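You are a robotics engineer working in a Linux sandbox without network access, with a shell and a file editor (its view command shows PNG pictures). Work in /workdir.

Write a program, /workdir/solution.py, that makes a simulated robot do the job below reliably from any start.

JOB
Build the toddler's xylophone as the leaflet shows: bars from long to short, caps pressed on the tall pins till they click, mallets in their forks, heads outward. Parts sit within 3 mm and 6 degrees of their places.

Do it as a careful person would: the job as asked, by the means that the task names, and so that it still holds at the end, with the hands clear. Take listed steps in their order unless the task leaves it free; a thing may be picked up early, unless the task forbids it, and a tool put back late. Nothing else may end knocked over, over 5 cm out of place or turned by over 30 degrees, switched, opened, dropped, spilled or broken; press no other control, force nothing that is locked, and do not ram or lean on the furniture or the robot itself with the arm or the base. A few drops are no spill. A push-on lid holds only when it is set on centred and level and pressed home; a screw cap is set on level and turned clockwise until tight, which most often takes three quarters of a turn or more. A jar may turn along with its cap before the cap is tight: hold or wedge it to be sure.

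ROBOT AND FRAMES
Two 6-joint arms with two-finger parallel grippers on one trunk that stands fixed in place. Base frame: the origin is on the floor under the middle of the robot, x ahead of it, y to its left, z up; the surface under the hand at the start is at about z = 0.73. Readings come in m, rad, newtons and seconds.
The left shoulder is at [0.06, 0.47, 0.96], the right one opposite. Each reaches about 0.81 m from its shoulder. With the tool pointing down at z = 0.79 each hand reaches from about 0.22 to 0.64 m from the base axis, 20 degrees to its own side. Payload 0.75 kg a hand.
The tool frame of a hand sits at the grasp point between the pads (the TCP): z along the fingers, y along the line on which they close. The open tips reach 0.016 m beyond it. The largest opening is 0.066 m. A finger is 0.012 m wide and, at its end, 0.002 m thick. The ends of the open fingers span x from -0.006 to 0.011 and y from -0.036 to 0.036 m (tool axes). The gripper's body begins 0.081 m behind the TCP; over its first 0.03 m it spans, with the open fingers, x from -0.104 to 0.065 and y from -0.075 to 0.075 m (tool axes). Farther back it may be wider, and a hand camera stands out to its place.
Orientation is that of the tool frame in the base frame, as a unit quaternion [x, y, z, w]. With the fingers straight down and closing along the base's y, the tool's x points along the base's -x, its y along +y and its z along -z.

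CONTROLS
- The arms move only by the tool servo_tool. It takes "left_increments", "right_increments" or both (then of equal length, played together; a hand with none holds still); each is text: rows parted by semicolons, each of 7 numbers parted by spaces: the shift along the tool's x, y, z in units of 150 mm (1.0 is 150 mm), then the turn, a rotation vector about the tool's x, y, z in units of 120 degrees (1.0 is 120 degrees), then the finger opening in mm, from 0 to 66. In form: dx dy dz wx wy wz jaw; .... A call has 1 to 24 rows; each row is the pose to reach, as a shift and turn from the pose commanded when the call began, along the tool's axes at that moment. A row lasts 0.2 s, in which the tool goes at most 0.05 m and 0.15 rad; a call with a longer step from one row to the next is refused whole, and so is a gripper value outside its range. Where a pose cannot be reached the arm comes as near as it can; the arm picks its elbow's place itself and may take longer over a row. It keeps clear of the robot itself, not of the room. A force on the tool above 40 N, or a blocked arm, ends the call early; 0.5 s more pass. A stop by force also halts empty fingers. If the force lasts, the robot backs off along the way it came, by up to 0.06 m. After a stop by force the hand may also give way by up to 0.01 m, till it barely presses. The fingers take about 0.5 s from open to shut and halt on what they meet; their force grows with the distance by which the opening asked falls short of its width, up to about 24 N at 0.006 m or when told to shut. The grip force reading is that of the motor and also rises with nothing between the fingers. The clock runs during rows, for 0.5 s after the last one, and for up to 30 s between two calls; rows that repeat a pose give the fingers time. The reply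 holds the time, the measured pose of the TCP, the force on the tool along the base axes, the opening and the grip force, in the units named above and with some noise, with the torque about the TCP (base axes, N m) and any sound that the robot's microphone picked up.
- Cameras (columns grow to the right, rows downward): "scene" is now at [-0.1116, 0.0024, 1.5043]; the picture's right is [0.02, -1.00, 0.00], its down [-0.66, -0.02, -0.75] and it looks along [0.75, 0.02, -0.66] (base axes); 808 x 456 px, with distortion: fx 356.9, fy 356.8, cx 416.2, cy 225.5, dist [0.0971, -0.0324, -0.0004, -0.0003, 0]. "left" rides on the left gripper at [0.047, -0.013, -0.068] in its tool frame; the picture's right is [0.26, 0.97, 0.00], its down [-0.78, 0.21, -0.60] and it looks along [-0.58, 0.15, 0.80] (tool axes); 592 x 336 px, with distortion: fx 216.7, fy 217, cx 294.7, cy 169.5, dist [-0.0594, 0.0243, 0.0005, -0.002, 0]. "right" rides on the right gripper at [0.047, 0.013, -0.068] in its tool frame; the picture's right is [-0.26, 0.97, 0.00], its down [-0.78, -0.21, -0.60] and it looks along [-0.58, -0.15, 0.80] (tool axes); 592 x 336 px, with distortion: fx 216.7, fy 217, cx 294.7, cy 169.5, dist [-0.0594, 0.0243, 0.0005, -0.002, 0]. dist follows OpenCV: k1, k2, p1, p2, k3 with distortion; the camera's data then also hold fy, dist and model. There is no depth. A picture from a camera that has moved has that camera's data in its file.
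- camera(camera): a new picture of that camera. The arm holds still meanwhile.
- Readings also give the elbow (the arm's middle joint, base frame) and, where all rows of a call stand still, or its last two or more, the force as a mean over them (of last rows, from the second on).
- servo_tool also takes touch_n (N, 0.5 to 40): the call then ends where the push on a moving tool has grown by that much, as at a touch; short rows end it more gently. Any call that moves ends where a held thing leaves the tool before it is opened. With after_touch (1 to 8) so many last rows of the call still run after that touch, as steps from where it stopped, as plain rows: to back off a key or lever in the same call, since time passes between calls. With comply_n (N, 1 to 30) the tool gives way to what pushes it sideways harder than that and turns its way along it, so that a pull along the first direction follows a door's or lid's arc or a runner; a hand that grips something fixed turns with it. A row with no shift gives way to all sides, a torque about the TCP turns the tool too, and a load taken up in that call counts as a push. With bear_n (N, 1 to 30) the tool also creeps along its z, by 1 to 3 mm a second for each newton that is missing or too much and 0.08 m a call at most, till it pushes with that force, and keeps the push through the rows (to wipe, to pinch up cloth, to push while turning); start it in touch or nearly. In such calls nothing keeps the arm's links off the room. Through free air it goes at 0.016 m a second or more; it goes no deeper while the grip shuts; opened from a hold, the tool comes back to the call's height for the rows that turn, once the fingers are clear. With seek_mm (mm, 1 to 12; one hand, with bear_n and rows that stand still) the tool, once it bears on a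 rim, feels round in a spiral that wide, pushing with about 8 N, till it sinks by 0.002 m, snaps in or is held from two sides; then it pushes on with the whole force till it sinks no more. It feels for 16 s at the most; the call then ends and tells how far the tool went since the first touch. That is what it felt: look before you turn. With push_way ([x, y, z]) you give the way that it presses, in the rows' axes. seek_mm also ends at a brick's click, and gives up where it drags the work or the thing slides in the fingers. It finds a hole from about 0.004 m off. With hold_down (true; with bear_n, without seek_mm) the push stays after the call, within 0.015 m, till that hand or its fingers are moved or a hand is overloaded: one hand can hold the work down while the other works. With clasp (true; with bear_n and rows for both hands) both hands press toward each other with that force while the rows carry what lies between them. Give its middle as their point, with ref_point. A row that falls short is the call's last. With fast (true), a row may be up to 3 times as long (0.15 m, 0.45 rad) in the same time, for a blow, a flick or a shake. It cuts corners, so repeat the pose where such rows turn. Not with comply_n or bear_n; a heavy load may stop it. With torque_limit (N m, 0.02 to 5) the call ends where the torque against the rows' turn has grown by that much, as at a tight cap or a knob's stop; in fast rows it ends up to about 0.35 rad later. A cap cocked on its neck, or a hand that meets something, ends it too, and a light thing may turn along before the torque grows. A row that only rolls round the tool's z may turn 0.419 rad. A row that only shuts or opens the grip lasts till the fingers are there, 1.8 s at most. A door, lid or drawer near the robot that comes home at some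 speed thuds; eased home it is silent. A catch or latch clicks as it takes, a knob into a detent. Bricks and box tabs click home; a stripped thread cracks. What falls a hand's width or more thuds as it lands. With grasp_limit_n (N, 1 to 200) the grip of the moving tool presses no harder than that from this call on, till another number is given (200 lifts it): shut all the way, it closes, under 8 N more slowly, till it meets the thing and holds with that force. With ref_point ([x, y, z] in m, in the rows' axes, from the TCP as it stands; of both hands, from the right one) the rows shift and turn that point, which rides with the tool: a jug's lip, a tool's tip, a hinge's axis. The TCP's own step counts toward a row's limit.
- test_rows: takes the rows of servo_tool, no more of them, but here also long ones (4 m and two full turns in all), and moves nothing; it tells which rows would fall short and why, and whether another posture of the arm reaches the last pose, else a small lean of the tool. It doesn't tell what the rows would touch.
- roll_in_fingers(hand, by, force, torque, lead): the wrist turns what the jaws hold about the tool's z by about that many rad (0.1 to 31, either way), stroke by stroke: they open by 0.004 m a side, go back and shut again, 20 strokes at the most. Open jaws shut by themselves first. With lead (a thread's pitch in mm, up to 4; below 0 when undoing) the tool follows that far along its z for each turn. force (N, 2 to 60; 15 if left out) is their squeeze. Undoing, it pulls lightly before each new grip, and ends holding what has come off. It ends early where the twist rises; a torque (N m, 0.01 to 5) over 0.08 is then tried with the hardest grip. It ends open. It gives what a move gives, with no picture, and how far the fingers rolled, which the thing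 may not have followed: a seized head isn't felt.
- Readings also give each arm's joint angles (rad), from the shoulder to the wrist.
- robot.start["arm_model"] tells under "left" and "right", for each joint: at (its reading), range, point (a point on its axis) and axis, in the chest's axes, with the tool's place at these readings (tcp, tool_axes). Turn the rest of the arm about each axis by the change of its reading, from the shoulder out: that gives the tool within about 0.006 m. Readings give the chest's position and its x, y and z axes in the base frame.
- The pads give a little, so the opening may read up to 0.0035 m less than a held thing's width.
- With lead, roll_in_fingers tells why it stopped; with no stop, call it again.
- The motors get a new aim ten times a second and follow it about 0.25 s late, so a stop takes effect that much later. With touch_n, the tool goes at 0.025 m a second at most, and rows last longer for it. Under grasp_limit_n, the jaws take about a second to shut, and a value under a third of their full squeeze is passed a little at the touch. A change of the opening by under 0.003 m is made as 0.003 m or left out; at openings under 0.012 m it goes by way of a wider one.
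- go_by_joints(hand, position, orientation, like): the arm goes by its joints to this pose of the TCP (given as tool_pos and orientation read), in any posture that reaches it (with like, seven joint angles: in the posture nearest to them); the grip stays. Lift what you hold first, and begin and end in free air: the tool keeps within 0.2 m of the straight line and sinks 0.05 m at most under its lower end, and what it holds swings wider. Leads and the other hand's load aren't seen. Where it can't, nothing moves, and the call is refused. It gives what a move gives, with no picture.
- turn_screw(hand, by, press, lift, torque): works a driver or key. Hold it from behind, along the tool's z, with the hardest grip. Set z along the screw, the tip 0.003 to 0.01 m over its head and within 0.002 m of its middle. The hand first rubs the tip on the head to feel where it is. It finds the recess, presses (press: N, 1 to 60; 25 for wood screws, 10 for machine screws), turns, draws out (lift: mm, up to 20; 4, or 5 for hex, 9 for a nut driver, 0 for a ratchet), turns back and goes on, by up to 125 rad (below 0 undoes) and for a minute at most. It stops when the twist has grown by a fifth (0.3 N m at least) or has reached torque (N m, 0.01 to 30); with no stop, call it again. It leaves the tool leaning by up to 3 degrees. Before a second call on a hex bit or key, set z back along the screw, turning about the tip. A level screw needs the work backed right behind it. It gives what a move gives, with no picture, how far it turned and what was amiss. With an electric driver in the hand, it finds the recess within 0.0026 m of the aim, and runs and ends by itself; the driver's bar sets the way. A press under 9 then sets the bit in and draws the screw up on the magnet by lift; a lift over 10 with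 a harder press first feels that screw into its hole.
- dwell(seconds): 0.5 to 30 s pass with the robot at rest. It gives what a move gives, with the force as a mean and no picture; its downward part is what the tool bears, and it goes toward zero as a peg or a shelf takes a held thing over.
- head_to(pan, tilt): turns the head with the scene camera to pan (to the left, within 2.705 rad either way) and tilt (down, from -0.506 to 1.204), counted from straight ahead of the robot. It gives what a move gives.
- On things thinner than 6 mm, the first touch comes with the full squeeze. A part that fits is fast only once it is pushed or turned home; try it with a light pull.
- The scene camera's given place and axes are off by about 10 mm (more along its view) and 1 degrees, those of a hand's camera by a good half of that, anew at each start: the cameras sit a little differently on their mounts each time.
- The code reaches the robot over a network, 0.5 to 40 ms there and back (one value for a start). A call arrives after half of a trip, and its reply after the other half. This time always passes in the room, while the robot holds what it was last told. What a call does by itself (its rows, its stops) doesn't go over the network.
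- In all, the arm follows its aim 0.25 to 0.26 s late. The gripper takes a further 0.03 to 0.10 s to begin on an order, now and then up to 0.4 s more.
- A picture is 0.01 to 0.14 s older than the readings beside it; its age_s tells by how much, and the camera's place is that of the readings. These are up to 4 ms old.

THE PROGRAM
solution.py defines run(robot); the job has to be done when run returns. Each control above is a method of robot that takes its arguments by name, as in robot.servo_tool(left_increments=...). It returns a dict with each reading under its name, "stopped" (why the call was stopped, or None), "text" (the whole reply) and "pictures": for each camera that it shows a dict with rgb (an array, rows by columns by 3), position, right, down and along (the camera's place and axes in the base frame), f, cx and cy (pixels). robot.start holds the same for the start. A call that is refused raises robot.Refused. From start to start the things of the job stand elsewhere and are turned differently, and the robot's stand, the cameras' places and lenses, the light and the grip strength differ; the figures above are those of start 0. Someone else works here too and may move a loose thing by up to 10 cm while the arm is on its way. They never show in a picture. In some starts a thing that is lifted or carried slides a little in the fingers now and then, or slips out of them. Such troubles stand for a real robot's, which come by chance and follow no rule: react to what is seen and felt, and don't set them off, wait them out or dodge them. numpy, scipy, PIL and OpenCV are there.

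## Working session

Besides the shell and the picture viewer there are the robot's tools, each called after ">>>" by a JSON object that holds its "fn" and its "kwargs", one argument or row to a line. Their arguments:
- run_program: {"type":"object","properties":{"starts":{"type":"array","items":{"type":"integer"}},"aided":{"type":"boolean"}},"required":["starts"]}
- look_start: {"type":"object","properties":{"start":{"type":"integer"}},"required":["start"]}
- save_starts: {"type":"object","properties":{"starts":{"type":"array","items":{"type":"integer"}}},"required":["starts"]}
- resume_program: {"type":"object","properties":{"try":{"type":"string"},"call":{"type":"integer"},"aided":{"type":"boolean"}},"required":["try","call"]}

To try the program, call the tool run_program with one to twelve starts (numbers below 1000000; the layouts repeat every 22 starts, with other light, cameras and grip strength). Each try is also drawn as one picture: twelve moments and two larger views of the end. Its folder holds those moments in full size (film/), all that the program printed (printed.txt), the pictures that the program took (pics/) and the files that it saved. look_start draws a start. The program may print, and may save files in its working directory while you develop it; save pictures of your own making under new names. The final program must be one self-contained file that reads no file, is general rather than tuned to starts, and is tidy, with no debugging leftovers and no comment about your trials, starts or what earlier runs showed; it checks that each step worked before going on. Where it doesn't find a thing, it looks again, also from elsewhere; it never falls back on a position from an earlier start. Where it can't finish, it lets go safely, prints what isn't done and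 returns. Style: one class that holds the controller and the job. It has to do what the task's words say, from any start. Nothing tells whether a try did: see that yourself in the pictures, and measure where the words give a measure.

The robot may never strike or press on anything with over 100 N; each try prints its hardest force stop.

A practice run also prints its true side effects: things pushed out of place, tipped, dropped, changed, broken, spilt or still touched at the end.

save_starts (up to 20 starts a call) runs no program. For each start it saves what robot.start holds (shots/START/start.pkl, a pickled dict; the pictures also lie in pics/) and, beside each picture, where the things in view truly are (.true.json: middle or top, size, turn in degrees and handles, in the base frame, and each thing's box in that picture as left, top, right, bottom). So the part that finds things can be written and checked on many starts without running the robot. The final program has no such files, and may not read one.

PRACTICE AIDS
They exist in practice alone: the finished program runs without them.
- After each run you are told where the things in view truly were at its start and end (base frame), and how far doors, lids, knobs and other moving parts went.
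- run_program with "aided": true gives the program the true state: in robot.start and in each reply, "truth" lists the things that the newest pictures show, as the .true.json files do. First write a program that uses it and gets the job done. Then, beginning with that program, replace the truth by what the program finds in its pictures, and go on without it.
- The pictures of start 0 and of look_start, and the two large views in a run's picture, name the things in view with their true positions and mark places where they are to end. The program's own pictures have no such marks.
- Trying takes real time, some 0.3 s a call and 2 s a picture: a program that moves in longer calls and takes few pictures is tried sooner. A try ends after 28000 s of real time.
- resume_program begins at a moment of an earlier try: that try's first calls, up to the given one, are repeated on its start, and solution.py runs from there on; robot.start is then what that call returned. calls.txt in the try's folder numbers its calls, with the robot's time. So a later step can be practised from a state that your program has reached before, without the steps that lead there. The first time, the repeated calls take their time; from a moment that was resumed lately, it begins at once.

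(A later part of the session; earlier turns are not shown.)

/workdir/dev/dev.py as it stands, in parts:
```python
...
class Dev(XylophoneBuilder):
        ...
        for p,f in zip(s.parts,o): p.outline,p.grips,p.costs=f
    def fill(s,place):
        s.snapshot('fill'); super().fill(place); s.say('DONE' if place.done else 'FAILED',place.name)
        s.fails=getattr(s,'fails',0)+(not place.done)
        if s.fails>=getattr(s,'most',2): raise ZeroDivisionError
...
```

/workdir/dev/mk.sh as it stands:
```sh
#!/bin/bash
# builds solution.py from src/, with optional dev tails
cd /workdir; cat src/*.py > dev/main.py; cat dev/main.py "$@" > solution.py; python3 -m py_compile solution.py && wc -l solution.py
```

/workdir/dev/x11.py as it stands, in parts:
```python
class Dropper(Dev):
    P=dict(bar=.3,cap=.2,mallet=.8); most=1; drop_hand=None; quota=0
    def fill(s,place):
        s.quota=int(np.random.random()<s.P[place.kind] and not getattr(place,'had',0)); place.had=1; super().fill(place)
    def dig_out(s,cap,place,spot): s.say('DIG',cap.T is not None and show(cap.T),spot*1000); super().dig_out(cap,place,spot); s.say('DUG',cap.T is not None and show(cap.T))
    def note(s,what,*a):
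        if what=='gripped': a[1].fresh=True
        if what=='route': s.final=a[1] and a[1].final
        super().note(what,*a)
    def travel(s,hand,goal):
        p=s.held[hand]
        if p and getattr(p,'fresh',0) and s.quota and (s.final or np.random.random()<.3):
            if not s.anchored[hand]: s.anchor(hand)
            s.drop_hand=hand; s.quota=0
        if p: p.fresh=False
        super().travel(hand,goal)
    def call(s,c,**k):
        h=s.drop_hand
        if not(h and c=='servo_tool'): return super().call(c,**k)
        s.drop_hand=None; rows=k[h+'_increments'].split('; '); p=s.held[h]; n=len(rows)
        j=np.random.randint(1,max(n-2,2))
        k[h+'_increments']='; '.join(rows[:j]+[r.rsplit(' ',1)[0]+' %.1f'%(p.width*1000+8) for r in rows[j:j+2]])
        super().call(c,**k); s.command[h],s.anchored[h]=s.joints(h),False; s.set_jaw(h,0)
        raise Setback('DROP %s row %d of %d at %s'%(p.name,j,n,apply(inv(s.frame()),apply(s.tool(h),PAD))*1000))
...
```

```bash
cd /workdir; grep -v '  frame' runs/043_start154/o.txt | cut -c1-170 | head -120
```

```text
530 980 SETBACK a move was cut short: out of reach
537 991 SETBACK the frame can't be found
543 1002 SETBACK the frame can't be found
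549 1014 SETBACK the frame can't be found
555 1025 SETBACK the frame can't be found
561 1036 SETBACK the frame can't be found
575 1066 found orange bar [522.8 124.4  66.   86.7  22.7  31.2] 0.78 104
577 1077   check orange bar [520.7 119.7  55.7  87.7  26.   25.9] d [ -2.1  -4.7 -10.2] 0.99 137
577 1077 route orange bar left rest [ 280.   120.     4.2   29.9  -51.8 -111. ] cost 1.79 [519.7 118.8  75.3] az 36 tilt 10 xz 0.17 lee 0.24
580 1085   check orange bar [521.  119.8  56.4  88.2  26.1  25.7] d [0.3 0.1 0.6] 0.85 73
583 1088   check orange bar [520.  118.9  56.4  88.2  25.7  26. ] d [-1.  -0.8  0. ] 0.75 88
585 1091   gripped w 10.3 short -0.2 [0.6 0.  1.6]
586 1093 route orange bar left rest [310.  340.    4.2  39.  -39.  -83.7] cost 1.07 [321.7 340.4  18.1] az -165 tilt 41 xz 0.13 lee 0.53
589 1100   held d [ 2.5 -1.  -3.3] [-2.9  2.9 -1.1] 0.86 42
594 1108 route orange bar left rest [280.  120.    4.2  39.  -39.  -83.7] cost 1.31 [324.5 338.   19.9] az 180 tilt 40 xz 0.00 lee 0.51
596 1110   check orange bar [321.9 346.3   3.8  -0.    0.  -92.6] d [10.5  7.3 -0.4] 0.71 39
596 1110 SETBACK the orange bar isn't as it was
597 1112 route orange bar left final cost 0.00 [321.6 341.1  15. ] az 87 tilt 30 xz 0.50 lee 0.67
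599 1116   check orange bar [314.  339.6  -4.    0.    0.1 -92.4] d [-7.9 -6.7 -7.8] 0.97 124
602 1120   check orange bar [314.3 339.   -4.    0.9  -0.5 -92.4] d [ 0.3 -0.6 -0. ] 0.93 129
604 1122   gripped w 23.0 short 0.8 [-0.7 -0.  -1.3]
605 1124 route orange bar left final cost 0.00 [540.1  73.6  51.4] az 0 tilt 30 xz 0.50 lee 0.26
607 1127   held d [ 0.1 -0.6 -0.6] [0.6 0.3 0.4] 0.97 103
610 1132   held d [-0.   0.  -0.1] [0.2 0.1 0.1] 0.96 102
617 1142 SETBACK the frame can't be found
617 1142 route orange bar left final cost 0.00 [540.6  73.   50.8] az -2 tilt 30 xz 0.49 lee 0.26
619 1146   held d [0.  0.  0.1] [-0.  -0.1 -0. ] 0.97 103
622 1151   held d [-0.  -0.  -0.1] [ 0.   0.1 -0. ] 0.95 101
627 1159 SETBACK the frame isn't where it was
627 1159 route orange bar left final cost 0.00 [540.7  72.8  50.9] az -2 tilt 30 xz 0.49 lee 0.26
629 1162   held d [0.  0.  0.1] [-0.  -0.1 -0. ] 0.98 104
632 1167   held d [-0.  0. -0.] [ 0.   0.1 -0. ] 0.96 103
639 1179 SETBACK the frame can't be found
639 1179 route orange bar left rest [ 280.     0.    -3.5    0.     0.  -135. ] cost 1.01 [284.    4.6   8. ] az -137 tilt 30 xz 0.49 lee 0.34
643 1193 SETBACK the orange bar doesn't get down to the table
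644 1195 route orange bar left rest [280.  120.   -3.5  -0.    0.  105. ] cost 1.01 [282.  114.2   8. ] az 103 tilt 30 xz 0.49 lee 0.29
652 1210 route orange bar left final cost 0.01 [280.5 114.5   7.7] az 105 tilt 30 xz 0.50 lee 0.29
654 1211   check orange bar [279.5 120.   -2.9  -0.2  -0.2 104.5] d [0.3 0.5 0.6] 0.93 153
657 1215   check orange bar [279.5 119.7  -3.4  -1.2  -1.1 104.4] d [ 0.  -0.4 -0.5] 0.95 133
659 1218   gripped w 23.0 short 0.3 [-0.2  0.  -0.5]
660 1219 route orange bar left final cost 0.00 [541.   73.3  50.9] az 0 tilt 30 xz 0.50 lee 0.25
662 1223   held d [-0.7 -0.6 -1.1] [1.1 0.4 0.7] 0.97 104
669 1234 SETBACK the frame can't be found
669 1234 route orange bar left final cost 0.00 [542.3  72.9  50.4] az -2 tilt 30 xz 0.49 lee 0.26
671 1238   held d [-0. -0.  0.] [ 0.  0. -0.] 0.91 98
678 1249 SETBACK the frame can't be found
678 1249 route orange bar left final cost 0.00 [542.3  72.9  50.4] az -2 tilt 30 xz 0.49 lee 0.26
680 1253   held d [-0.  0.  0.] [-0. -0. -0.] 0.97 105
687 1264 SETBACK the frame can't be found
687 1264 route orange bar left rest [280.  120.   -3.5  -0.   -0.  105. ] cost 1.01 [281.5 115.9   7.5] az 103 tilt 30 xz 0.49 lee 0.30
694 1278 route orange bar left final cost 0.01 [280.8 114.3   7.7] az 105 tilt 30 xz 0.50 lee 0.29
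696 1280   check orange bar [279.9 120.   -3.   -0.2  -0.3 105.1] d [0.4 0.6 0.5] 0.98 160
699 1284   check orange bar [279.9 119.7  -3.3  -0.7  -0.9 105.1] d [ 0.1 -0.3 -0.2] 0.99 138
701 1287   gripped w 23.0 short 0.3 [-0.8  0.  -0.6]
702 1288 route orange bar left final cost 0.00 [540.4  73.3  50.7] az 0 tilt 30 xz 0.50 lee 0.25
704 1292   held d [ 0.  -0.6 -0.3] [0.8 0.5 0.7] 0.96 103
711 1306   held d [-0.   0.  -0.1] [ 0.1  0.1 -0. ] 0.93 100
716 1314 SETBACK the frame isn't where it was
716 1314 route orange bar left final cost 0.00 [540.7  72.7  50.5] az -2 tilt 29 xz 0.49 lee 0.26
718 1318   held d [0.1 0.  0.1] [ 0.1 -0.2  0.1] 0.97 104
725 1328 SETBACK the frame can't be found
725 1328 route orange bar left final cost 0.00 [540.5  72.8  50.5] az -2 tilt 30 xz 0.49 lee 0.26
727 1332   held d [-0.  0.  0.] [-0.1 -0.  -0.1] 0.98 105
734 1343 SETBACK the frame can't be found
734 1343 route orange bar left rest [280.  120.   -3.5   0.    0.  105. ] cost 1.01 [282.  114.2   7.6] az 103 tilt 30 xz 0.49 lee 0.29
741 1357 route orange bar left final cost 0.01 [283.1 113.7   7.7] az 105 tilt 30 xz 0.50 lee 0.28
743 1359   check orange bar [281.8 119.3  -3.   -0.2  -0.3 105.2] d [0.  0.6 0.5] 0.96 151
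746 1363   check orange bar [281.9 118.9  -3.4  -1.   -1.2 105.1] d [ 0.1 -0.4 -0.3] 0.96 134
750 1367   gripped w 23.0 short -0.2 [-1.4  0.  -0.5]
751 1368 route orange bar left final cost 0.00 [539.9  73.2  50.3] az 0 tilt 30 xz 0.50 lee 0.25
753 1372   held d [-0.3 -0.6 -0.5] [0.8 0.6 0.4] 0.97 106
760 1383 SETBACK the frame can't be found
760 1383 route orange bar left final cost 0.00 [540.5  72.7  50.1] az -2 tilt 29 xz 0.49 lee 0.26
762 1386   held d [-1.3  0.   2.3] [-0.3  0.4 -0. ] 0.94 101
769 1397 SETBACK the frame can't be found
769 1397 route orange bar left final cost 0.00 [540.6  72.7  52.7] az -1 tilt 29 xz 0.49 lee 0.26
771 1400   held d [-0.   0.   0.1] [ 0.1 -0.1  0.1] 0.94 102
776 1410   held d [-0.  0. -0.] [0.1 0.1 0. ] 0.92 99
783 1420 SETBACK the frame can't be found
783 1420 route orange bar left rest [280.  120.   -3.5  -0.   -0.  105. ] cost 1.01 [281.9 114.3   9.9] az 104 tilt 29 xz 0.49 lee 0.30
790 1435 FAILED the orange bar
790 1435 real 592 s, in calls 470 s
```

View /workdir/runs/043_start154/film.png

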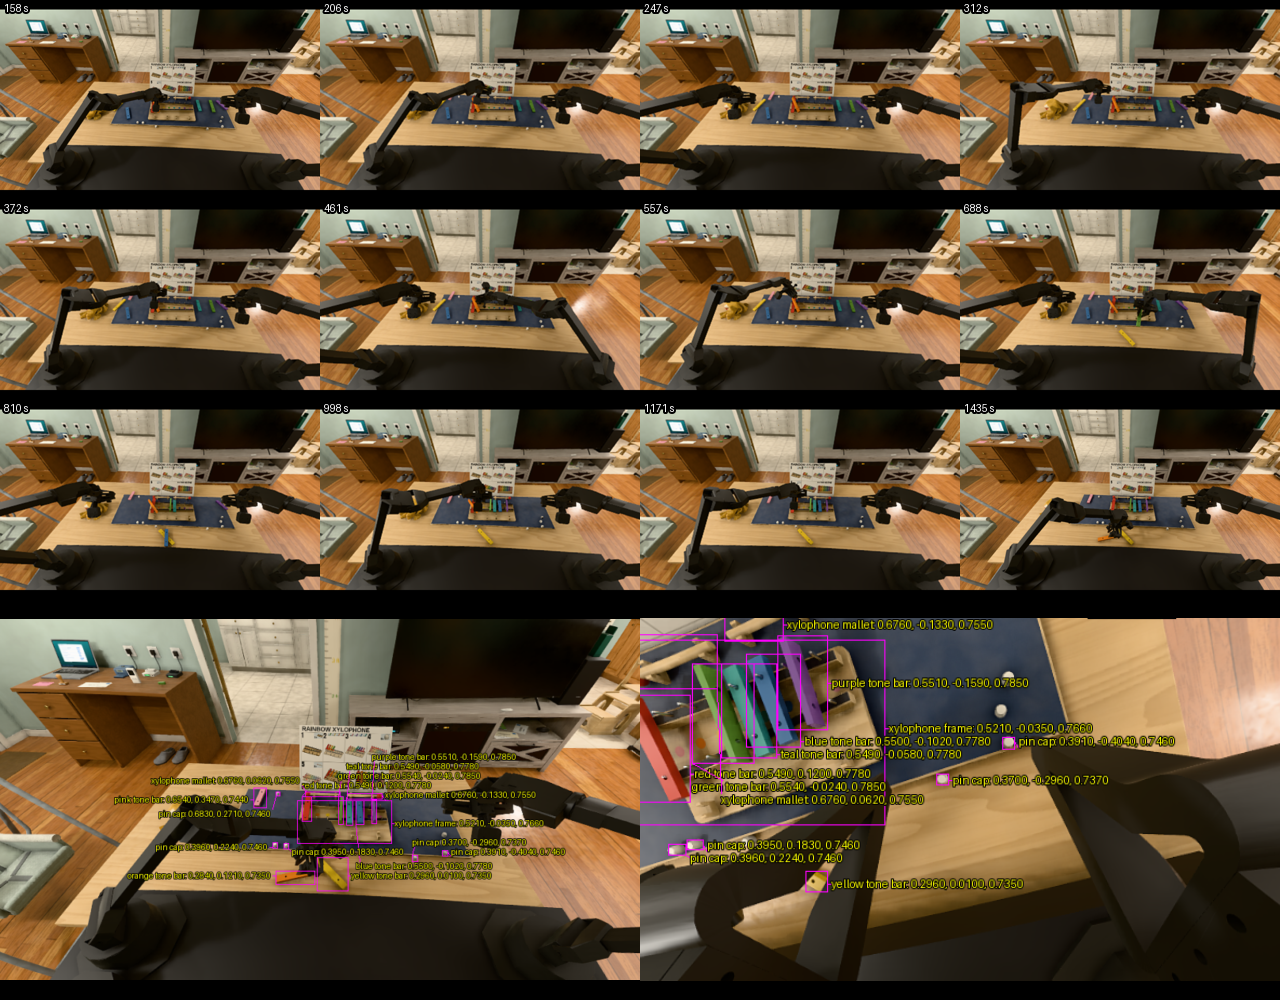

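```bash
cd /workdir; sed -e "s/P=dict(bar=.3,cap=.2,mallet=.8)/P=dict(bar=.6,cap=0,mallet=0)/" -e "s/j=np.random.randint(1,max(n-2,2))/j=np.random.randint(max(1,int(.5*n)),max(n-2,int(.5*n)+2))/" -e "s/(s.final or np.random.random()<.3)/s.final/" -e "s/    def fill(s,place):/    def fill(s,place):\n        if place.kind=='cap': raise ZeroDivisionError/" dev/x11.py > dev/x15.py; head -8 dev/x15.py; dev/mk.sh dev/dev.py dev/x15.py
```

```text
class Dropper(Dev):
    P=dict(bar=.6,cap=0,mallet=0); most=1; drop_hand=None; quota=0
    def fill(s,place):
        if place.kind=='cap': raise ZeroDivisionError
        s.quota=int(np.random.random()<s.P[place.kind] and not getattr(place,'had',0)); place.had=1; super().fill(place)
    def dig_out(s,cap,place,spot): s.say('DIG',cap.T is not None and show(cap.T),spot*1000); super().dig_out(cap,place,spot); s.say('DUG',cap.T is not None and show(cap.T))
    def note(s,what,*a):
        if what=='gripped': a[1].fresh=True
2308 solution.py
```

>>> {"fn": "run_program", "kwargs": {
  "starts": [152,153,154,155,156,157,158,159,160,161]
}}

```text
start 152: the program ran to its end; ended at 820 s after 489 calls; force stops 0; side effects: none; picture: runs/044_start152/film.png
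truly, at the start (base frame, m): xylophone frame middle [0.521, -0.035, 0.766], turned -90.0 degrees; red tone bar middle [0.424, -0.39, 0.744], turned 100.0 degrees; orange tone bar middle [0.595, 0.2, 0.744], turned -93.0 degrees; yellow tone bar middle [0.573, 0.421, 0.744], turned 36.0 degrees; green tone bar middle [0.595, -0.382, 0.744], turned -91.0 degrees; teal tone bar middle [0.595, -0.27, 0.744], turned -88.0 degrees; blue tone bar middle [0.676, 0.267, 0.744], turned -70.0 degrees; purple tone bar middle [0.658, -0.466, 0.744], turned 48.0 degrees; pink tone bar middle [0.704, 0.358, 0.744], turned 93.0 degrees; xylophone mallet middle [0.676, 0.062, 0.755], turned 90.0 degrees; xylophone mallet middle [0.675, -0.133, 0.755], turned -90.0 degrees; pin cap middle [0.396, 0.107, 0.746], turned 116.0 degrees; pin cap middle [0.43, -0.33, 0.746], turned -25.0 degrees; pin cap middle [0.452, 0.297, 0.746], turned 169.0 degrees; pin cap middle [0.691, -0.342, 0.746], turned 165.0 degrees; pin cap middle [0.396, 0.322, 0.746], turned -34.0 degrees
truly, at the end (base frame, m): xylophone frame middle [0.521, -0.035, 0.766], turned -90.0 degrees; red tone bar middle [0.55, 0.118, 0.778], turned 90.0 degrees; orange tone bar middle [0.55, 0.074, 0.778], turned -90.0 degrees; yellow tone bar middle [0.549, 0.03, 0.778], turned 90.0 degrees; green tone bar middle [0.55, -0.014, 0.778], turned -90.0 degrees; teal tone bar middle [0.55, -0.058, 0.778], turned -90.0 degrees; blue tone bar middle [0.55, -0.102, 0.778], turned 90.0 degrees; purple tone bar middle [0.549, -0.146, 0.778], turned 90.0 degrees; pink tone bar middle [0.551, -0.19, 0.778], turned 90.0 degrees; xylophone mallet middle [0.676, 0.062, 0.755], turned 90.0 degrees; xylophone mallet middle [0.676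, -0.133, 0.755], turned -90.0 degrees; pin cap middle [0.396, 0.107, 0.746], turned 116.0 degrees; pin cap middle [0.43, -0.33, 0.746], turned -25.0 degrees; pin cap middle [0.452, 0.297, 0.746], turned 169.0 degrees; pin cap middle [0.691, -0.342, 0.746], turned 165.0 degrees; pin cap middle [0.396, 0.322, 0.746], turned -34.0 degrees
undone 10

start 153: the program ran to its end; ended at 687 s after 393 calls; force stops 0; side effects: none; picture: runs/044_start153/film.png
truly, at the start (base frame, m): xylophone frame middle [0.521, -0.035, 0.766], turned -90.0 degrees; red tone bar middle [0.693, -0.457, 0.744], turned -62.0 degrees; orange tone bar middle [0.726, 0.306, 0.743], turned -172.0 degrees; yellow tone bar middle [0.561, 0.199, 0.744], turned 96.0 degrees; green tone bar middle [0.595, -0.382, 0.744], turned -91.0 degrees; teal tone bar middle [0.595, -0.27, 0.744], turned -88.0 degrees; blue tone bar middle [0.619, 0.372, 0.744], turned -79.0 degrees; purple tone bar middle [0.495, -0.49, 0.744], turned 148.0 degrees; pink tone bar middle [0.595, 0.256, 0.744], turned -91.0 degrees; xylophone mallet middle [0.676, 0.063, 0.755], turned 90.0 degrees; xylophone mallet middle [0.676, -0.133, 0.755], turned -90.0 degrees; pin cap middle [0.37, 0.103, 0.737], turned 143.0 degrees; pin cap middle [0.397, -0.359, 0.746], turned -90.0 degrees; pin cap middle [0.369, 0.047, 0.737], turned -148.0 degrees; pin cap middle [0.44, -0.278, 0.746], turned 139.0 degrees; pin cap middle [0.396, 0.236, 0.746], turned -90.0 degrees
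truly, at the end (base frame, m): xylophone frame middle [0.521, -0.035, 0.766], turned -90.0 degrees; red tone bar middle [0.551, 0.119, 0.778], turned -90.0 degrees; orange tone bar middle [0.549, 0.075, 0.778], turned -90.0 degrees; yellow tone bar middle [0.55, 0.03, 0.778], turned 90.0 degrees; green tone bar middle [0.55, -0.014, 0.778], turned -90.0 degrees; teal tone bar middle [0.551, -0.057, 0.778], turned -90.0 degrees; blue tone bar middle [0.55, -0.101, 0.778], turned 90.0 degrees; purple tone bar middle [0.55, -0.145, 0.778], turned 90.0 degrees; pink tone bar middle [0.551, -0.19, 0.778], turned -90.0 degrees; xylophone mallet middle [0.675, 0.062, 0.755], turned 90.0 degrees; xylophone mallet middle [0.675, -0.132, 0.755], turned -90.0 degrees; pin cap middle [0.37, 0.103, 0.737], turned 143.0 degrees; pin cap middle [0.397, -0.359, 0.746], turned -90.0 degrees; pin cap middle [0.369, 0.047, 0.737], turned -148.0 degrees; pin cap middle [0.44, -0.278, 0.746], turned 139.0 degrees; pin cap middle [0.396, 0.236, 0.746], turned -90.0 degrees
undone 10

start 154: the program ran to its end; ended at 956 s after 565 calls; force stops 0; side effects: none; picture: runs/044_start154/film.png
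truly, at the start (base frame, m): xylophone frame middle [0.521, -0.035, 0.766], turned -90.0 degrees; red tone bar middle [0.595, -0.326, 0.744], turned -88.0 degrees; orange tone bar middle [0.595, 0.2, 0.744], turned -93.0 degrees; yellow tone bar middle [0.575, 0.417, 0.744], turned 69.0 degrees; green tone bar middle [0.595, -0.382, 0.744], turned -91.0 degrees; teal tone bar middle [0.595, -0.27, 0.744], turned -88.0 degrees; blue tone bar middle [0.485, 0.322, 0.744], turned -69.0 degrees; purple tone bar middle [0.611, -0.467, 0.744], turned 119.0 degrees; pink tone bar middle [0.697, 0.343, 0.744], turned -98.0 degrees; xylophone mallet middle [0.676, 0.062, 0.755], turned 90.0 degrees; xylophone mallet middle [0.675, -0.133, 0.755], turned -90.0 degrees; pin cap middle [0.683, 0.271, 0.746], turned 70.0 degrees; pin cap middle [0.391, -0.404, 0.746], turned -65.0 degrees; pin cap middle [0.395, 0.183, 0.746], turned 4.0 degrees; pin cap middle [0.37, -0.296, 0.737], turned -21.0 degrees; pin cap middle [0.396, 0.224, 0.746], turned -126.0 degrees
truly, at the end (base frame, m): xylophone frame middle [0.521, -0.035, 0.766], turned -90.0 degrees; red tone bar middle [0.55, 0.118, 0.778], turned -90.0 degrees; orange tone bar middle [0.549, 0.074, 0.778], turned -90.0 degrees; yellow tone bar middle [0.55, 0.03, 0.778], turned -90.0 degrees; green tone bar middle [0.551, -0.014, 0.778], turned -90.0 degrees; teal tone bar middle [0.55, -0.058, 0.778], turned -90.0 degrees; blue tone bar middle [0.551, -0.101, 0.778], turned 90.0 degrees; purple tone bar middle [0.551, -0.146, 0.778], turned -90.0 degrees; pink tone bar middle [0.551, -0.19, 0.778], turned 90.0 degrees; xylophone mallet middle [0.676, 0.062, 0.755], turned 90.0 degrees; xylophone mallet middle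 [0.676, -0.133, 0.755], turned -90.0 degrees; pin cap middle [0.683, 0.271, 0.746], turned 70.0 degrees; pin cap middle [0.391, -0.404, 0.746], turned -65.0 degrees; pin cap middle [0.395, 0.183, 0.746], turned 4.0 degrees; pin cap middle [0.37, -0.296, 0.737], turned -21.0 degrees; pin cap middle [0.396, 0.224, 0.746], turned -126.0 degrees
undone 10

start 155: the program ran to its end; ended at 628 s after 381 calls; force stops 0; side effects: none; picture: runs/044_start155/film.png
truly, at the start (base frame, m): xylophone frame middle [0.521, -0.035, 0.766], turned -90.0 degrees; red tone bar middle [0.731, -0.337, 0.743], turned -30.0 degrees; orange tone bar middle [0.595, 0.2, 0.744], turned -93.0 degrees; yellow tone bar middle [0.552, 0.362, 0.744], turned 176.0 degrees; green tone bar middle [0.461, -0.377, 0.744], turned -77.0 degrees; teal tone bar middle [0.595, -0.27, 0.744], turned -88.0 degrees; blue tone bar middle [0.421, 0.349, 0.744], turned 99.0 degrees; purple tone bar middle [0.621, -0.513, 0.742], turned -167.0 degrees; pink tone bar middle [0.668, 0.266, 0.744], turned -95.0 degrees; xylophone mallet middle [0.676, 0.063, 0.755], turned 90.0 degrees; xylophone mallet middle [0.676, -0.133, 0.755], turned -90.0 degrees; pin cap middle [0.415, -0.248, 0.746], turned -154.0 degrees; pin cap middle [0.4, 0.239, 0.746], turned 152.0 degrees; pin cap middle [0.505, -0.302, 0.746], turned 16.0 degrees; pin cap middle [0.474, 0.176, 0.746], turned 128.0 degrees; pin cap middle [0.366, -0.38, 0.737], turned -77.0 degrees
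truly, at the end (base frame, m): xylophone frame middle [0.521, -0.035, 0.766], turned -90.0 degrees; red tone bar middle [0.549, 0.12, 0.778], turned -90.0 degrees; orange tone bar middle [0.55, 0.074, 0.778], turned -90.0 degrees; yellow tone bar middle [0.549, 0.031, 0.778], turned -90.0 degrees; green tone bar middle [0.55, -0.014, 0.778], turned 90.0 degrees; teal tone bar middle [0.55, -0.058, 0.778], turned -90.0 degrees; blue tone bar middle [0.551, -0.102, 0.778], turned 90.0 degrees; purple tone bar middle [0.55, -0.146, 0.778], turned -90.0 degrees; pink tone bar middle [0.551, -0.189, 0.778], turned 90.0 degrees; xylophone mallet middle [0.676, 0.063, 0.755], turned 90.0 degrees; xylophone mallet middle [0.676, -0.133, 0.755], turned -90.0 degrees; pin cap middle [0.704, 0.359, 0.746], turned -29.0 degrees; pin cap middle [0.415, -0.248, 0.746], turned -154.0 degrees; pin cap middle [0.4, 0.239, 0.746], turned 152.0 degrees; pin cap middle [0.505, -0.302, 0.746], turned 16.0 degrees; pin cap middle [0.473, 0.229, 0.746], turned 126.0 degrees
undone 10

start 156: the program ran to its end; ended at 687 s after 413 calls; force stops 0; side effects: none; picture: runs/044_start156/film.png
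truly, at the start (base frame, m): xylophone frame middle [0.536, 0.014, 0.766], turned -89.0 degrees; red tone bar middle [0.595, -0.276, 0.744], turned -88.0 degrees; orange tone bar middle [0.595, 0.25, 0.744], turned -93.0 degrees; yellow tone bar middle [0.643, 0.408, 0.744], turned -86.0 degrees; green tone bar middle [0.595, -0.332, 0.744], turned -91.0 degrees; teal tone bar middle [0.595, -0.22, 0.744], turned -88.0 degrees; blue tone bar middle [0.641, 0.356, 0.744], turned -81.0 degrees; purple tone bar middle [0.578, -0.426, 0.744], turned -18.0 degrees; pink tone bar middle [0.459, 0.424, 0.744], turned -127.0 degrees; xylophone mallet middle [0.676, 0.112, 0.755], turned 90.0 degrees; xylophone mallet middle [0.676, -0.083, 0.755], turned -90.0 degrees; pin cap middle [0.733, 0.298, 0.737], turned 6.0 degrees; pin cap middle [0.463, -0.368, 0.746], turned -60.0 degrees; pin cap middle [0.506, 0.357, 0.746], turned -169.0 degrees; pin cap middle [0.476, -0.228, 0.746], turned 35.0 degrees; pin cap middle [0.395, 0.048, 0.746], turned 115.0 degrees
truly, at the end (base frame, m): xylophone frame middle [0.536, 0.015, 0.766], turned -89.0 degrees; red tone bar middle [0.564, 0.169, 0.778], turned 90.0 degrees; orange tone bar middle [0.564, 0.124, 0.778], turned -90.0 degrees; yellow tone bar middle [0.564, 0.08, 0.778], turned -90.0 degrees; green tone bar middle [0.564, 0.036, 0.778], turned -90.0 degrees; teal tone bar middle [0.566, -0.007, 0.778], turned 90.0 degrees; blue tone bar middle [0.566, -0.052, 0.778], turned 91.0 degrees; purple tone bar middle [0.567, -0.096, 0.778], turned -90.0 degrees; pink tone bar middle [0.567, -0.139, 0.778], turned -90.0 degrees; xylophone mallet middle [0.676, 0.112, 0.755], turned 90.0 degrees; xylophone mallet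 middle [0.676, -0.083, 0.755], turned -90.0 degrees; pin cap middle [0.463, -0.368, 0.746], turned -60.0 degrees; pin cap middle [0.506, 0.357, 0.746], turned -169.0 degrees; pin cap middle [0.476, -0.228, 0.746], turned 35.0 degrees; pin cap middle [0.395, 0.049, 0.746], turned 114.0 degrees; pin cap middle [0.345, -0.255, 0.737], turned 163.0 degrees
undone 10

start 157: the program ran to its end; ended at 788 s after 471 calls; force stops 0; side effects: none; picture: runs/044_start157/film.png
truly, at the start (base frame, m): xylophone frame middle [0.521, 0.015, 0.766], turned -90.0 degrees; red tone bar middle [0.595, -0.276, 0.744], turned -88.0 degrees; orange tone bar middle [0.595, 0.25, 0.744], turned -93.0 degrees; yellow tone bar middle [0.635, 0.466, 0.744], turned 101.0 degrees; green tone bar middle [0.557, -0.409, 0.744], turned 177.0 degrees; teal tone bar middle [0.595, -0.22, 0.744], turned -88.0 degrees; blue tone bar middle [0.685, 0.38, 0.744], turned 97.0 degrees; purple tone bar middle [0.702, -0.336, 0.744], turned 180.0 degrees; pink tone bar middle [0.595, 0.306, 0.744], turned -91.0 degrees; xylophone mallet middle [0.676, 0.112, 0.755], turned 90.0 degrees; xylophone mallet middle [0.676, -0.083, 0.755], turned -90.0 degrees; pin cap middle [0.389, 0.166, 0.746], turned 56.0 degrees; pin cap middle [0.366, -0.184, 0.737], turned -130.0 degrees; pin cap middle [0.734, 0.332, 0.737], turned 46.0 degrees; pin cap middle [0.604, -0.444, 0.746], turned -109.0 degrees; pin cap middle [0.41, 0.396, 0.746], turned 159.0 degrees
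truly, at the end (base frame, m): xylophone frame middle [0.521, 0.015, 0.766], turned -90.0 degrees; red tone bar middle [0.55, 0.169, 0.778], turned -90.0 degrees; orange tone bar middle [0.55, 0.124, 0.778], turned -90.0 degrees; yellow tone bar middle [0.55, 0.081, 0.778], turned 90.0 degrees; green tone bar middle [0.55, 0.037, 0.778], turned 90.0 degrees; teal tone bar middle [0.551, -0.008, 0.778], turned -90.0 degrees; blue tone bar middle [0.55, -0.052, 0.778], turned -90.0 degrees; purple tone bar middle [0.55, -0.095, 0.778], turned 88.0 degrees; pink tone bar middle [0.551, -0.14, 0.778], turned 90.0 degrees; xylophone mallet middle [0.676, 0.112, 0.755], turned 90.0 degrees; xylophone mallet middle [0.676, -0.083, 0.755], turned -90.0 degrees; pin cap middle [0.389, 0.166, 0.746], turned 56.0 degrees; pin cap middle [0.366, -0.184, 0.737], turned -130.0 degrees; pin cap middle [0.734, 0.332, 0.737], turned 46.0 degrees; pin cap middle [0.604, -0.444, 0.746], turned -109.0 degrees; pin cap middle [0.41, 0.396, 0.746], turned 159.0 degrees
undone 10

start 158: the program ran to its end; ended at 786 s after 422 calls; force stops 0; side effects: none; picture: runs/044_start158/film.png
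truly, at the start (base frame, m): xylophone frame middle [0.521, -0.035, 0.766], turned -90.0 degrees; red tone bar middle [0.595, -0.326, 0.744], turned -88.0 degrees; orange tone bar middle [0.595, 0.2, 0.744], turned -93.0 degrees; yellow tone bar middle [0.714, 0.272, 0.744], turned -169.0 degrees; green tone bar middle [0.584, -0.425, 0.744], turned -48.0 degrees; teal tone bar middle [0.548, -0.515, 0.735], turned 87.0 degrees; blue tone bar middle [0.577, 0.42, 0.744], turned -91.0 degrees; purple tone bar middle [0.451, -0.453, 0.744], turned -107.0 degrees; pink tone bar middle [0.427, 0.246, 0.744], turned 117.0 degrees; xylophone mallet middle [0.676, 0.062, 0.755], turned 90.0 degrees; xylophone mallet middle [0.675, -0.133, 0.755], turned -90.0 degrees; pin cap middle [0.456, 0.32, 0.746], turned -161.0 degrees; pin cap middle [0.651, -0.277, 0.746], turned -178.0 degrees; pin cap middle [0.366, 0.124, 0.737], turned -39.0 degrees; pin cap middle [0.687, -0.454, 0.746], turned -161.0 degrees; pin cap middle [0.493, 0.355, 0.746], turned 71.0 degrees
truly, at the end (base frame, m): xylophone frame middle [0.518, -0.034, 0.766], turned -89.0 degrees; red tone bar middle [0.544, 0.121, 0.778], turned 90.0 degrees; orange tone bar middle [0.544, 0.077, 0.778], turned -89.0 degrees; yellow tone bar middle [0.545, 0.033, 0.778], turned -90.0 degrees; green tone bar middle [0.547, -0.011, 0.778], turned -89.0 degrees; teal tone bar middle [0.547, -0.056, 0.778], turned -89.0 degrees; blue tone bar middle [0.549, -0.1, 0.778], turned -89.0 degrees; purple tone bar middle [0.549, -0.144, 0.778], turned -89.0 degrees; pink tone bar middle [0.548, -0.188, 0.778], turned 91.0 degrees; xylophone mallet middle [0.676, 0.062, 0.755], turned 90.0 degrees; xylophone mallet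 middle [0.676, -0.133, 0.755], turned -90.0 degrees; pin cap middle [0.456, 0.32, 0.746], turned -161.0 degrees; pin cap middle [0.651, -0.277, 0.746], turned -178.0 degrees; pin cap middle [0.366, 0.124, 0.737], turned -39.0 degrees; pin cap middle [0.687, -0.454, 0.746], turned -161.0 degrees; pin cap middle [0.493, 0.355, 0.746], turned 71.0 degrees
undone 10

start 159: the program ran to its end; ended at 808 s after 464 calls; force stops 0; side effects: none; picture: runs/044_start159/film.png
truly, at the start (base frame, m): xylophone frame middle [0.521, -0.035, 0.766], turned -90.0 degrees; red tone bar middle [0.531, -0.504, 0.742], turned 100.0 degrees; orange tone bar middle [0.595, 0.2, 0.744], turned -93.0 degrees; yellow tone bar middle [0.535, 0.378, 0.744], turned -97.0 degrees; green tone bar middle [0.694, -0.352, 0.744], turned 120.0 degrees; teal tone bar middle [0.595, -0.27, 0.744], turned -88.0 degrees; blue tone bar middle [0.698, 0.353, 0.744], turned -169.0 degrees; purple tone bar middle [0.555, -0.442, 0.744], turned 96.0 degrees; pink tone bar middle [0.595, 0.256, 0.744], turned -91.0 degrees; xylophone mallet middle [0.676, 0.062, 0.755], turned 90.0 degrees; xylophone mallet middle [0.675, -0.133, 0.755], turned -90.0 degrees; pin cap middle [0.404, 0.341, 0.746], turned 84.0 degrees; pin cap middle [0.399, -0.422, 0.746], turned 65.0 degrees; pin cap middle [0.388, 0.088, 0.746], turned -60.0 degrees; pin cap middle [0.5, -0.249, 0.746], turned -1.0 degrees; pin cap middle [0.438, 0.325, 0.746], turned 4.0 degrees
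truly, at the end (base frame, m): xylophone frame middle [0.521, -0.035, 0.766], turned -90.0 degrees; red tone bar middle [0.549, 0.118, 0.778], turned 90.0 degrees; orange tone bar middle [0.549, 0.074, 0.778], turned -90.0 degrees; yellow tone bar middle [0.549, 0.03, 0.778], turned 90.0 degrees; green tone bar middle [0.55, -0.014, 0.778], turned 90.0 degrees; teal tone bar middle [0.551, -0.058, 0.778], turned -90.0 degrees; blue tone bar middle [0.55, -0.102, 0.778], turned 90.0 degrees; purple tone bar middle [0.551, -0.145, 0.778], turned -90.0 degrees; pink tone bar middle [0.551, -0.19, 0.778], turned -90.0 degrees; xylophone mallet middle [0.676, 0.062, 0.755], turned 90.0 degrees; xylophone mallet middle [0.675, -0.133, 0.755], turned -90.0 degrees; pin cap middle [0.404, 0.341, 0.746], turned 84.0 degrees; pin cap middle [0.399, -0.422, 0.746], turned 65.0 degrees; pin cap middle [0.388, 0.088, 0.746], turned -60.0 degrees; pin cap middle [0.5, -0.249, 0.746], turned -1.0 degrees; pin cap middle [0.438, 0.325, 0.746], turned 4.0 degrees
undone 10

start 160: the program ran to its end; ended at 749 s after 441 calls; force stops 0; side effects: none; picture: runs/044_start160/film.png
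truly, at the start (base frame, m): xylophone frame middle [0.521, -0.035, 0.766], turned -90.0 degrees; red tone bar middle [0.595, -0.326, 0.744], turned -88.0 degrees; orange tone bar middle [0.595, 0.2, 0.744], turned -93.0 degrees; yellow tone bar middle [0.676, 0.369, 0.744], turned 76.0 degrees; green tone bar middle [0.477, -0.461, 0.744], turned 20.0 degrees; teal tone bar middle [0.595, -0.27, 0.744], turned -88.0 degrees; blue tone bar middle [0.385, 0.304, 0.744], turned 72.0 degrees; purple tone bar middle [0.599, -0.419, 0.744], turned -95.0 degrees; pink tone bar middle [0.366, 0.228, 0.743], turned -106.0 degrees; xylophone mallet middle [0.676, 0.062, 0.755], turned 90.0 degrees; xylophone mallet middle [0.675, -0.133, 0.755], turned -90.0 degrees; pin cap middle [0.471, 0.342, 0.746], turned 56.0 degrees; pin cap middle [0.441, -0.244, 0.746], turned 164.0 degrees; pin cap middle [0.526, 0.331, 0.746], turned 84.0 degrees; pin cap middle [0.625, -0.525, 0.737], turned -107.0 degrees; pin cap middle [0.462, 0.388, 0.746], turned 111.0 degrees
truly, at the end (base frame, m): xylophone frame middle [0.521, -0.035, 0.766], turned -90.0 degrees; red tone bar middle [0.55, 0.118, 0.778], turned 90.0 degrees; orange tone bar middle [0.549, 0.074, 0.778], turned -90.0 degrees; yellow tone bar middle [0.549, 0.031, 0.778], turned 90.0 degrees; green tone bar middle [0.551, -0.014, 0.778], turned -90.0 degrees; teal tone bar middle [0.551, -0.058, 0.778], turned -90.0 degrees; blue tone bar middle [0.55, -0.102, 0.778], turned 90.0 degrees; purple tone bar middle [0.549, -0.146, 0.778], turned -90.0 degrees; pink tone bar middle [0.551, -0.189, 0.778], turned 90.0 degrees; xylophone mallet middle [0.676, 0.062, 0.755], turned 90.0 degrees; xylophone mallet middle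 [0.676, -0.133, 0.755], turned -90.0 degrees; pin cap middle [0.471, 0.342, 0.746], turned 56.0 degrees; pin cap middle [0.441, -0.244, 0.746], turned 164.0 degrees; pin cap middle [0.526, 0.331, 0.746], turned 84.0 degrees; pin cap middle [0.462, 0.388, 0.746], turned 111.0 degrees; pin cap middle [0.708, -0.292, 0.746], turned -14.0 degrees
undone 10

start 161: the program ran to its end; ended at 684 s after 423 calls; force stops 0; side effects: none; picture: runs/044_start161/film.png
truly, at the start (base frame, m): xylophone frame middle [0.521, -0.035, 0.766], turned -90.0 degrees; red tone bar middle [0.381, -0.406, 0.744], turned -146.0 degrees; orange tone bar middle [0.572, 0.292, 0.744], turned -75.0 degrees; yellow tone bar middle [0.652, 0.41, 0.744], turned 73.0 degrees; green tone bar middle [0.631, -0.328, 0.744], turned 14.0 degrees; teal tone bar middle [0.729, -0.335, 0.743], turned -21.0 degrees; blue tone bar middle [0.735, 0.288, 0.743], turned 56.0 degrees; purple tone bar middle [0.64, -0.502, 0.744], turned 9.0 degrees; pink tone bar middle [0.423, 0.332, 0.744], turned 132.0 degrees; xylophone mallet middle [0.676, 0.062, 0.755], turned 90.0 degrees; xylophone mallet middle [0.675, -0.133, 0.755], turned -90.0 degrees; pin cap middle [0.369, 0.078, 0.737], turned 18.0 degrees; pin cap middle [0.513, -0.329, 0.746], turned 60.0 degrees; pin cap middle [0.506, 0.416, 0.746], turned -116.0 degrees; pin cap middle [0.431, -0.311, 0.746], turned 0.0 degrees; pin cap middle [0.537, 0.203, 0.746], turned -81.0 degrees
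truly, at the end (base frame, m): xylophone frame middle [0.521, -0.035, 0.766], turned -90.0 degrees; red tone bar middle [0.55, 0.119, 0.778], turned 91.0 degrees; orange tone bar middle [0.55, 0.075, 0.778], turned 90.0 degrees; yellow tone bar middle [0.551, 0.03, 0.778], turned -90.0 degrees; green tone bar middle [0.55, -0.014, 0.778], turned 90.0 degrees; teal tone bar middle [0.551, -0.058, 0.778], turned -90.0 degrees; blue tone bar middle [0.551, -0.102, 0.778], turned 90.0 degrees; purple tone bar middle [0.55, -0.146, 0.778], turned 90.0 degrees; pink tone bar middle [0.55, -0.19, 0.778], turned -90.0 degrees; xylophone mallet middle [0.676, 0.062, 0.755], turned 90.0 degrees; xylophone mallet middle [0.675, -0.133, 0.755], turned -90.0 degrees; pin cap middle [0.369, 0.078, 0.737], turned 18.0 degrees; pin cap middle [0.513, -0.329, 0.746], turned 60.0 degrees; pin cap middle [0.506, 0.416, 0.746], turned -116.0 degrees; pin cap middle [0.431, -0.311, 0.746], turned 0.0 degrees; pin cap middle [0.517, 0.378, 0.746], turned -38.0 degrees
undone 10
```

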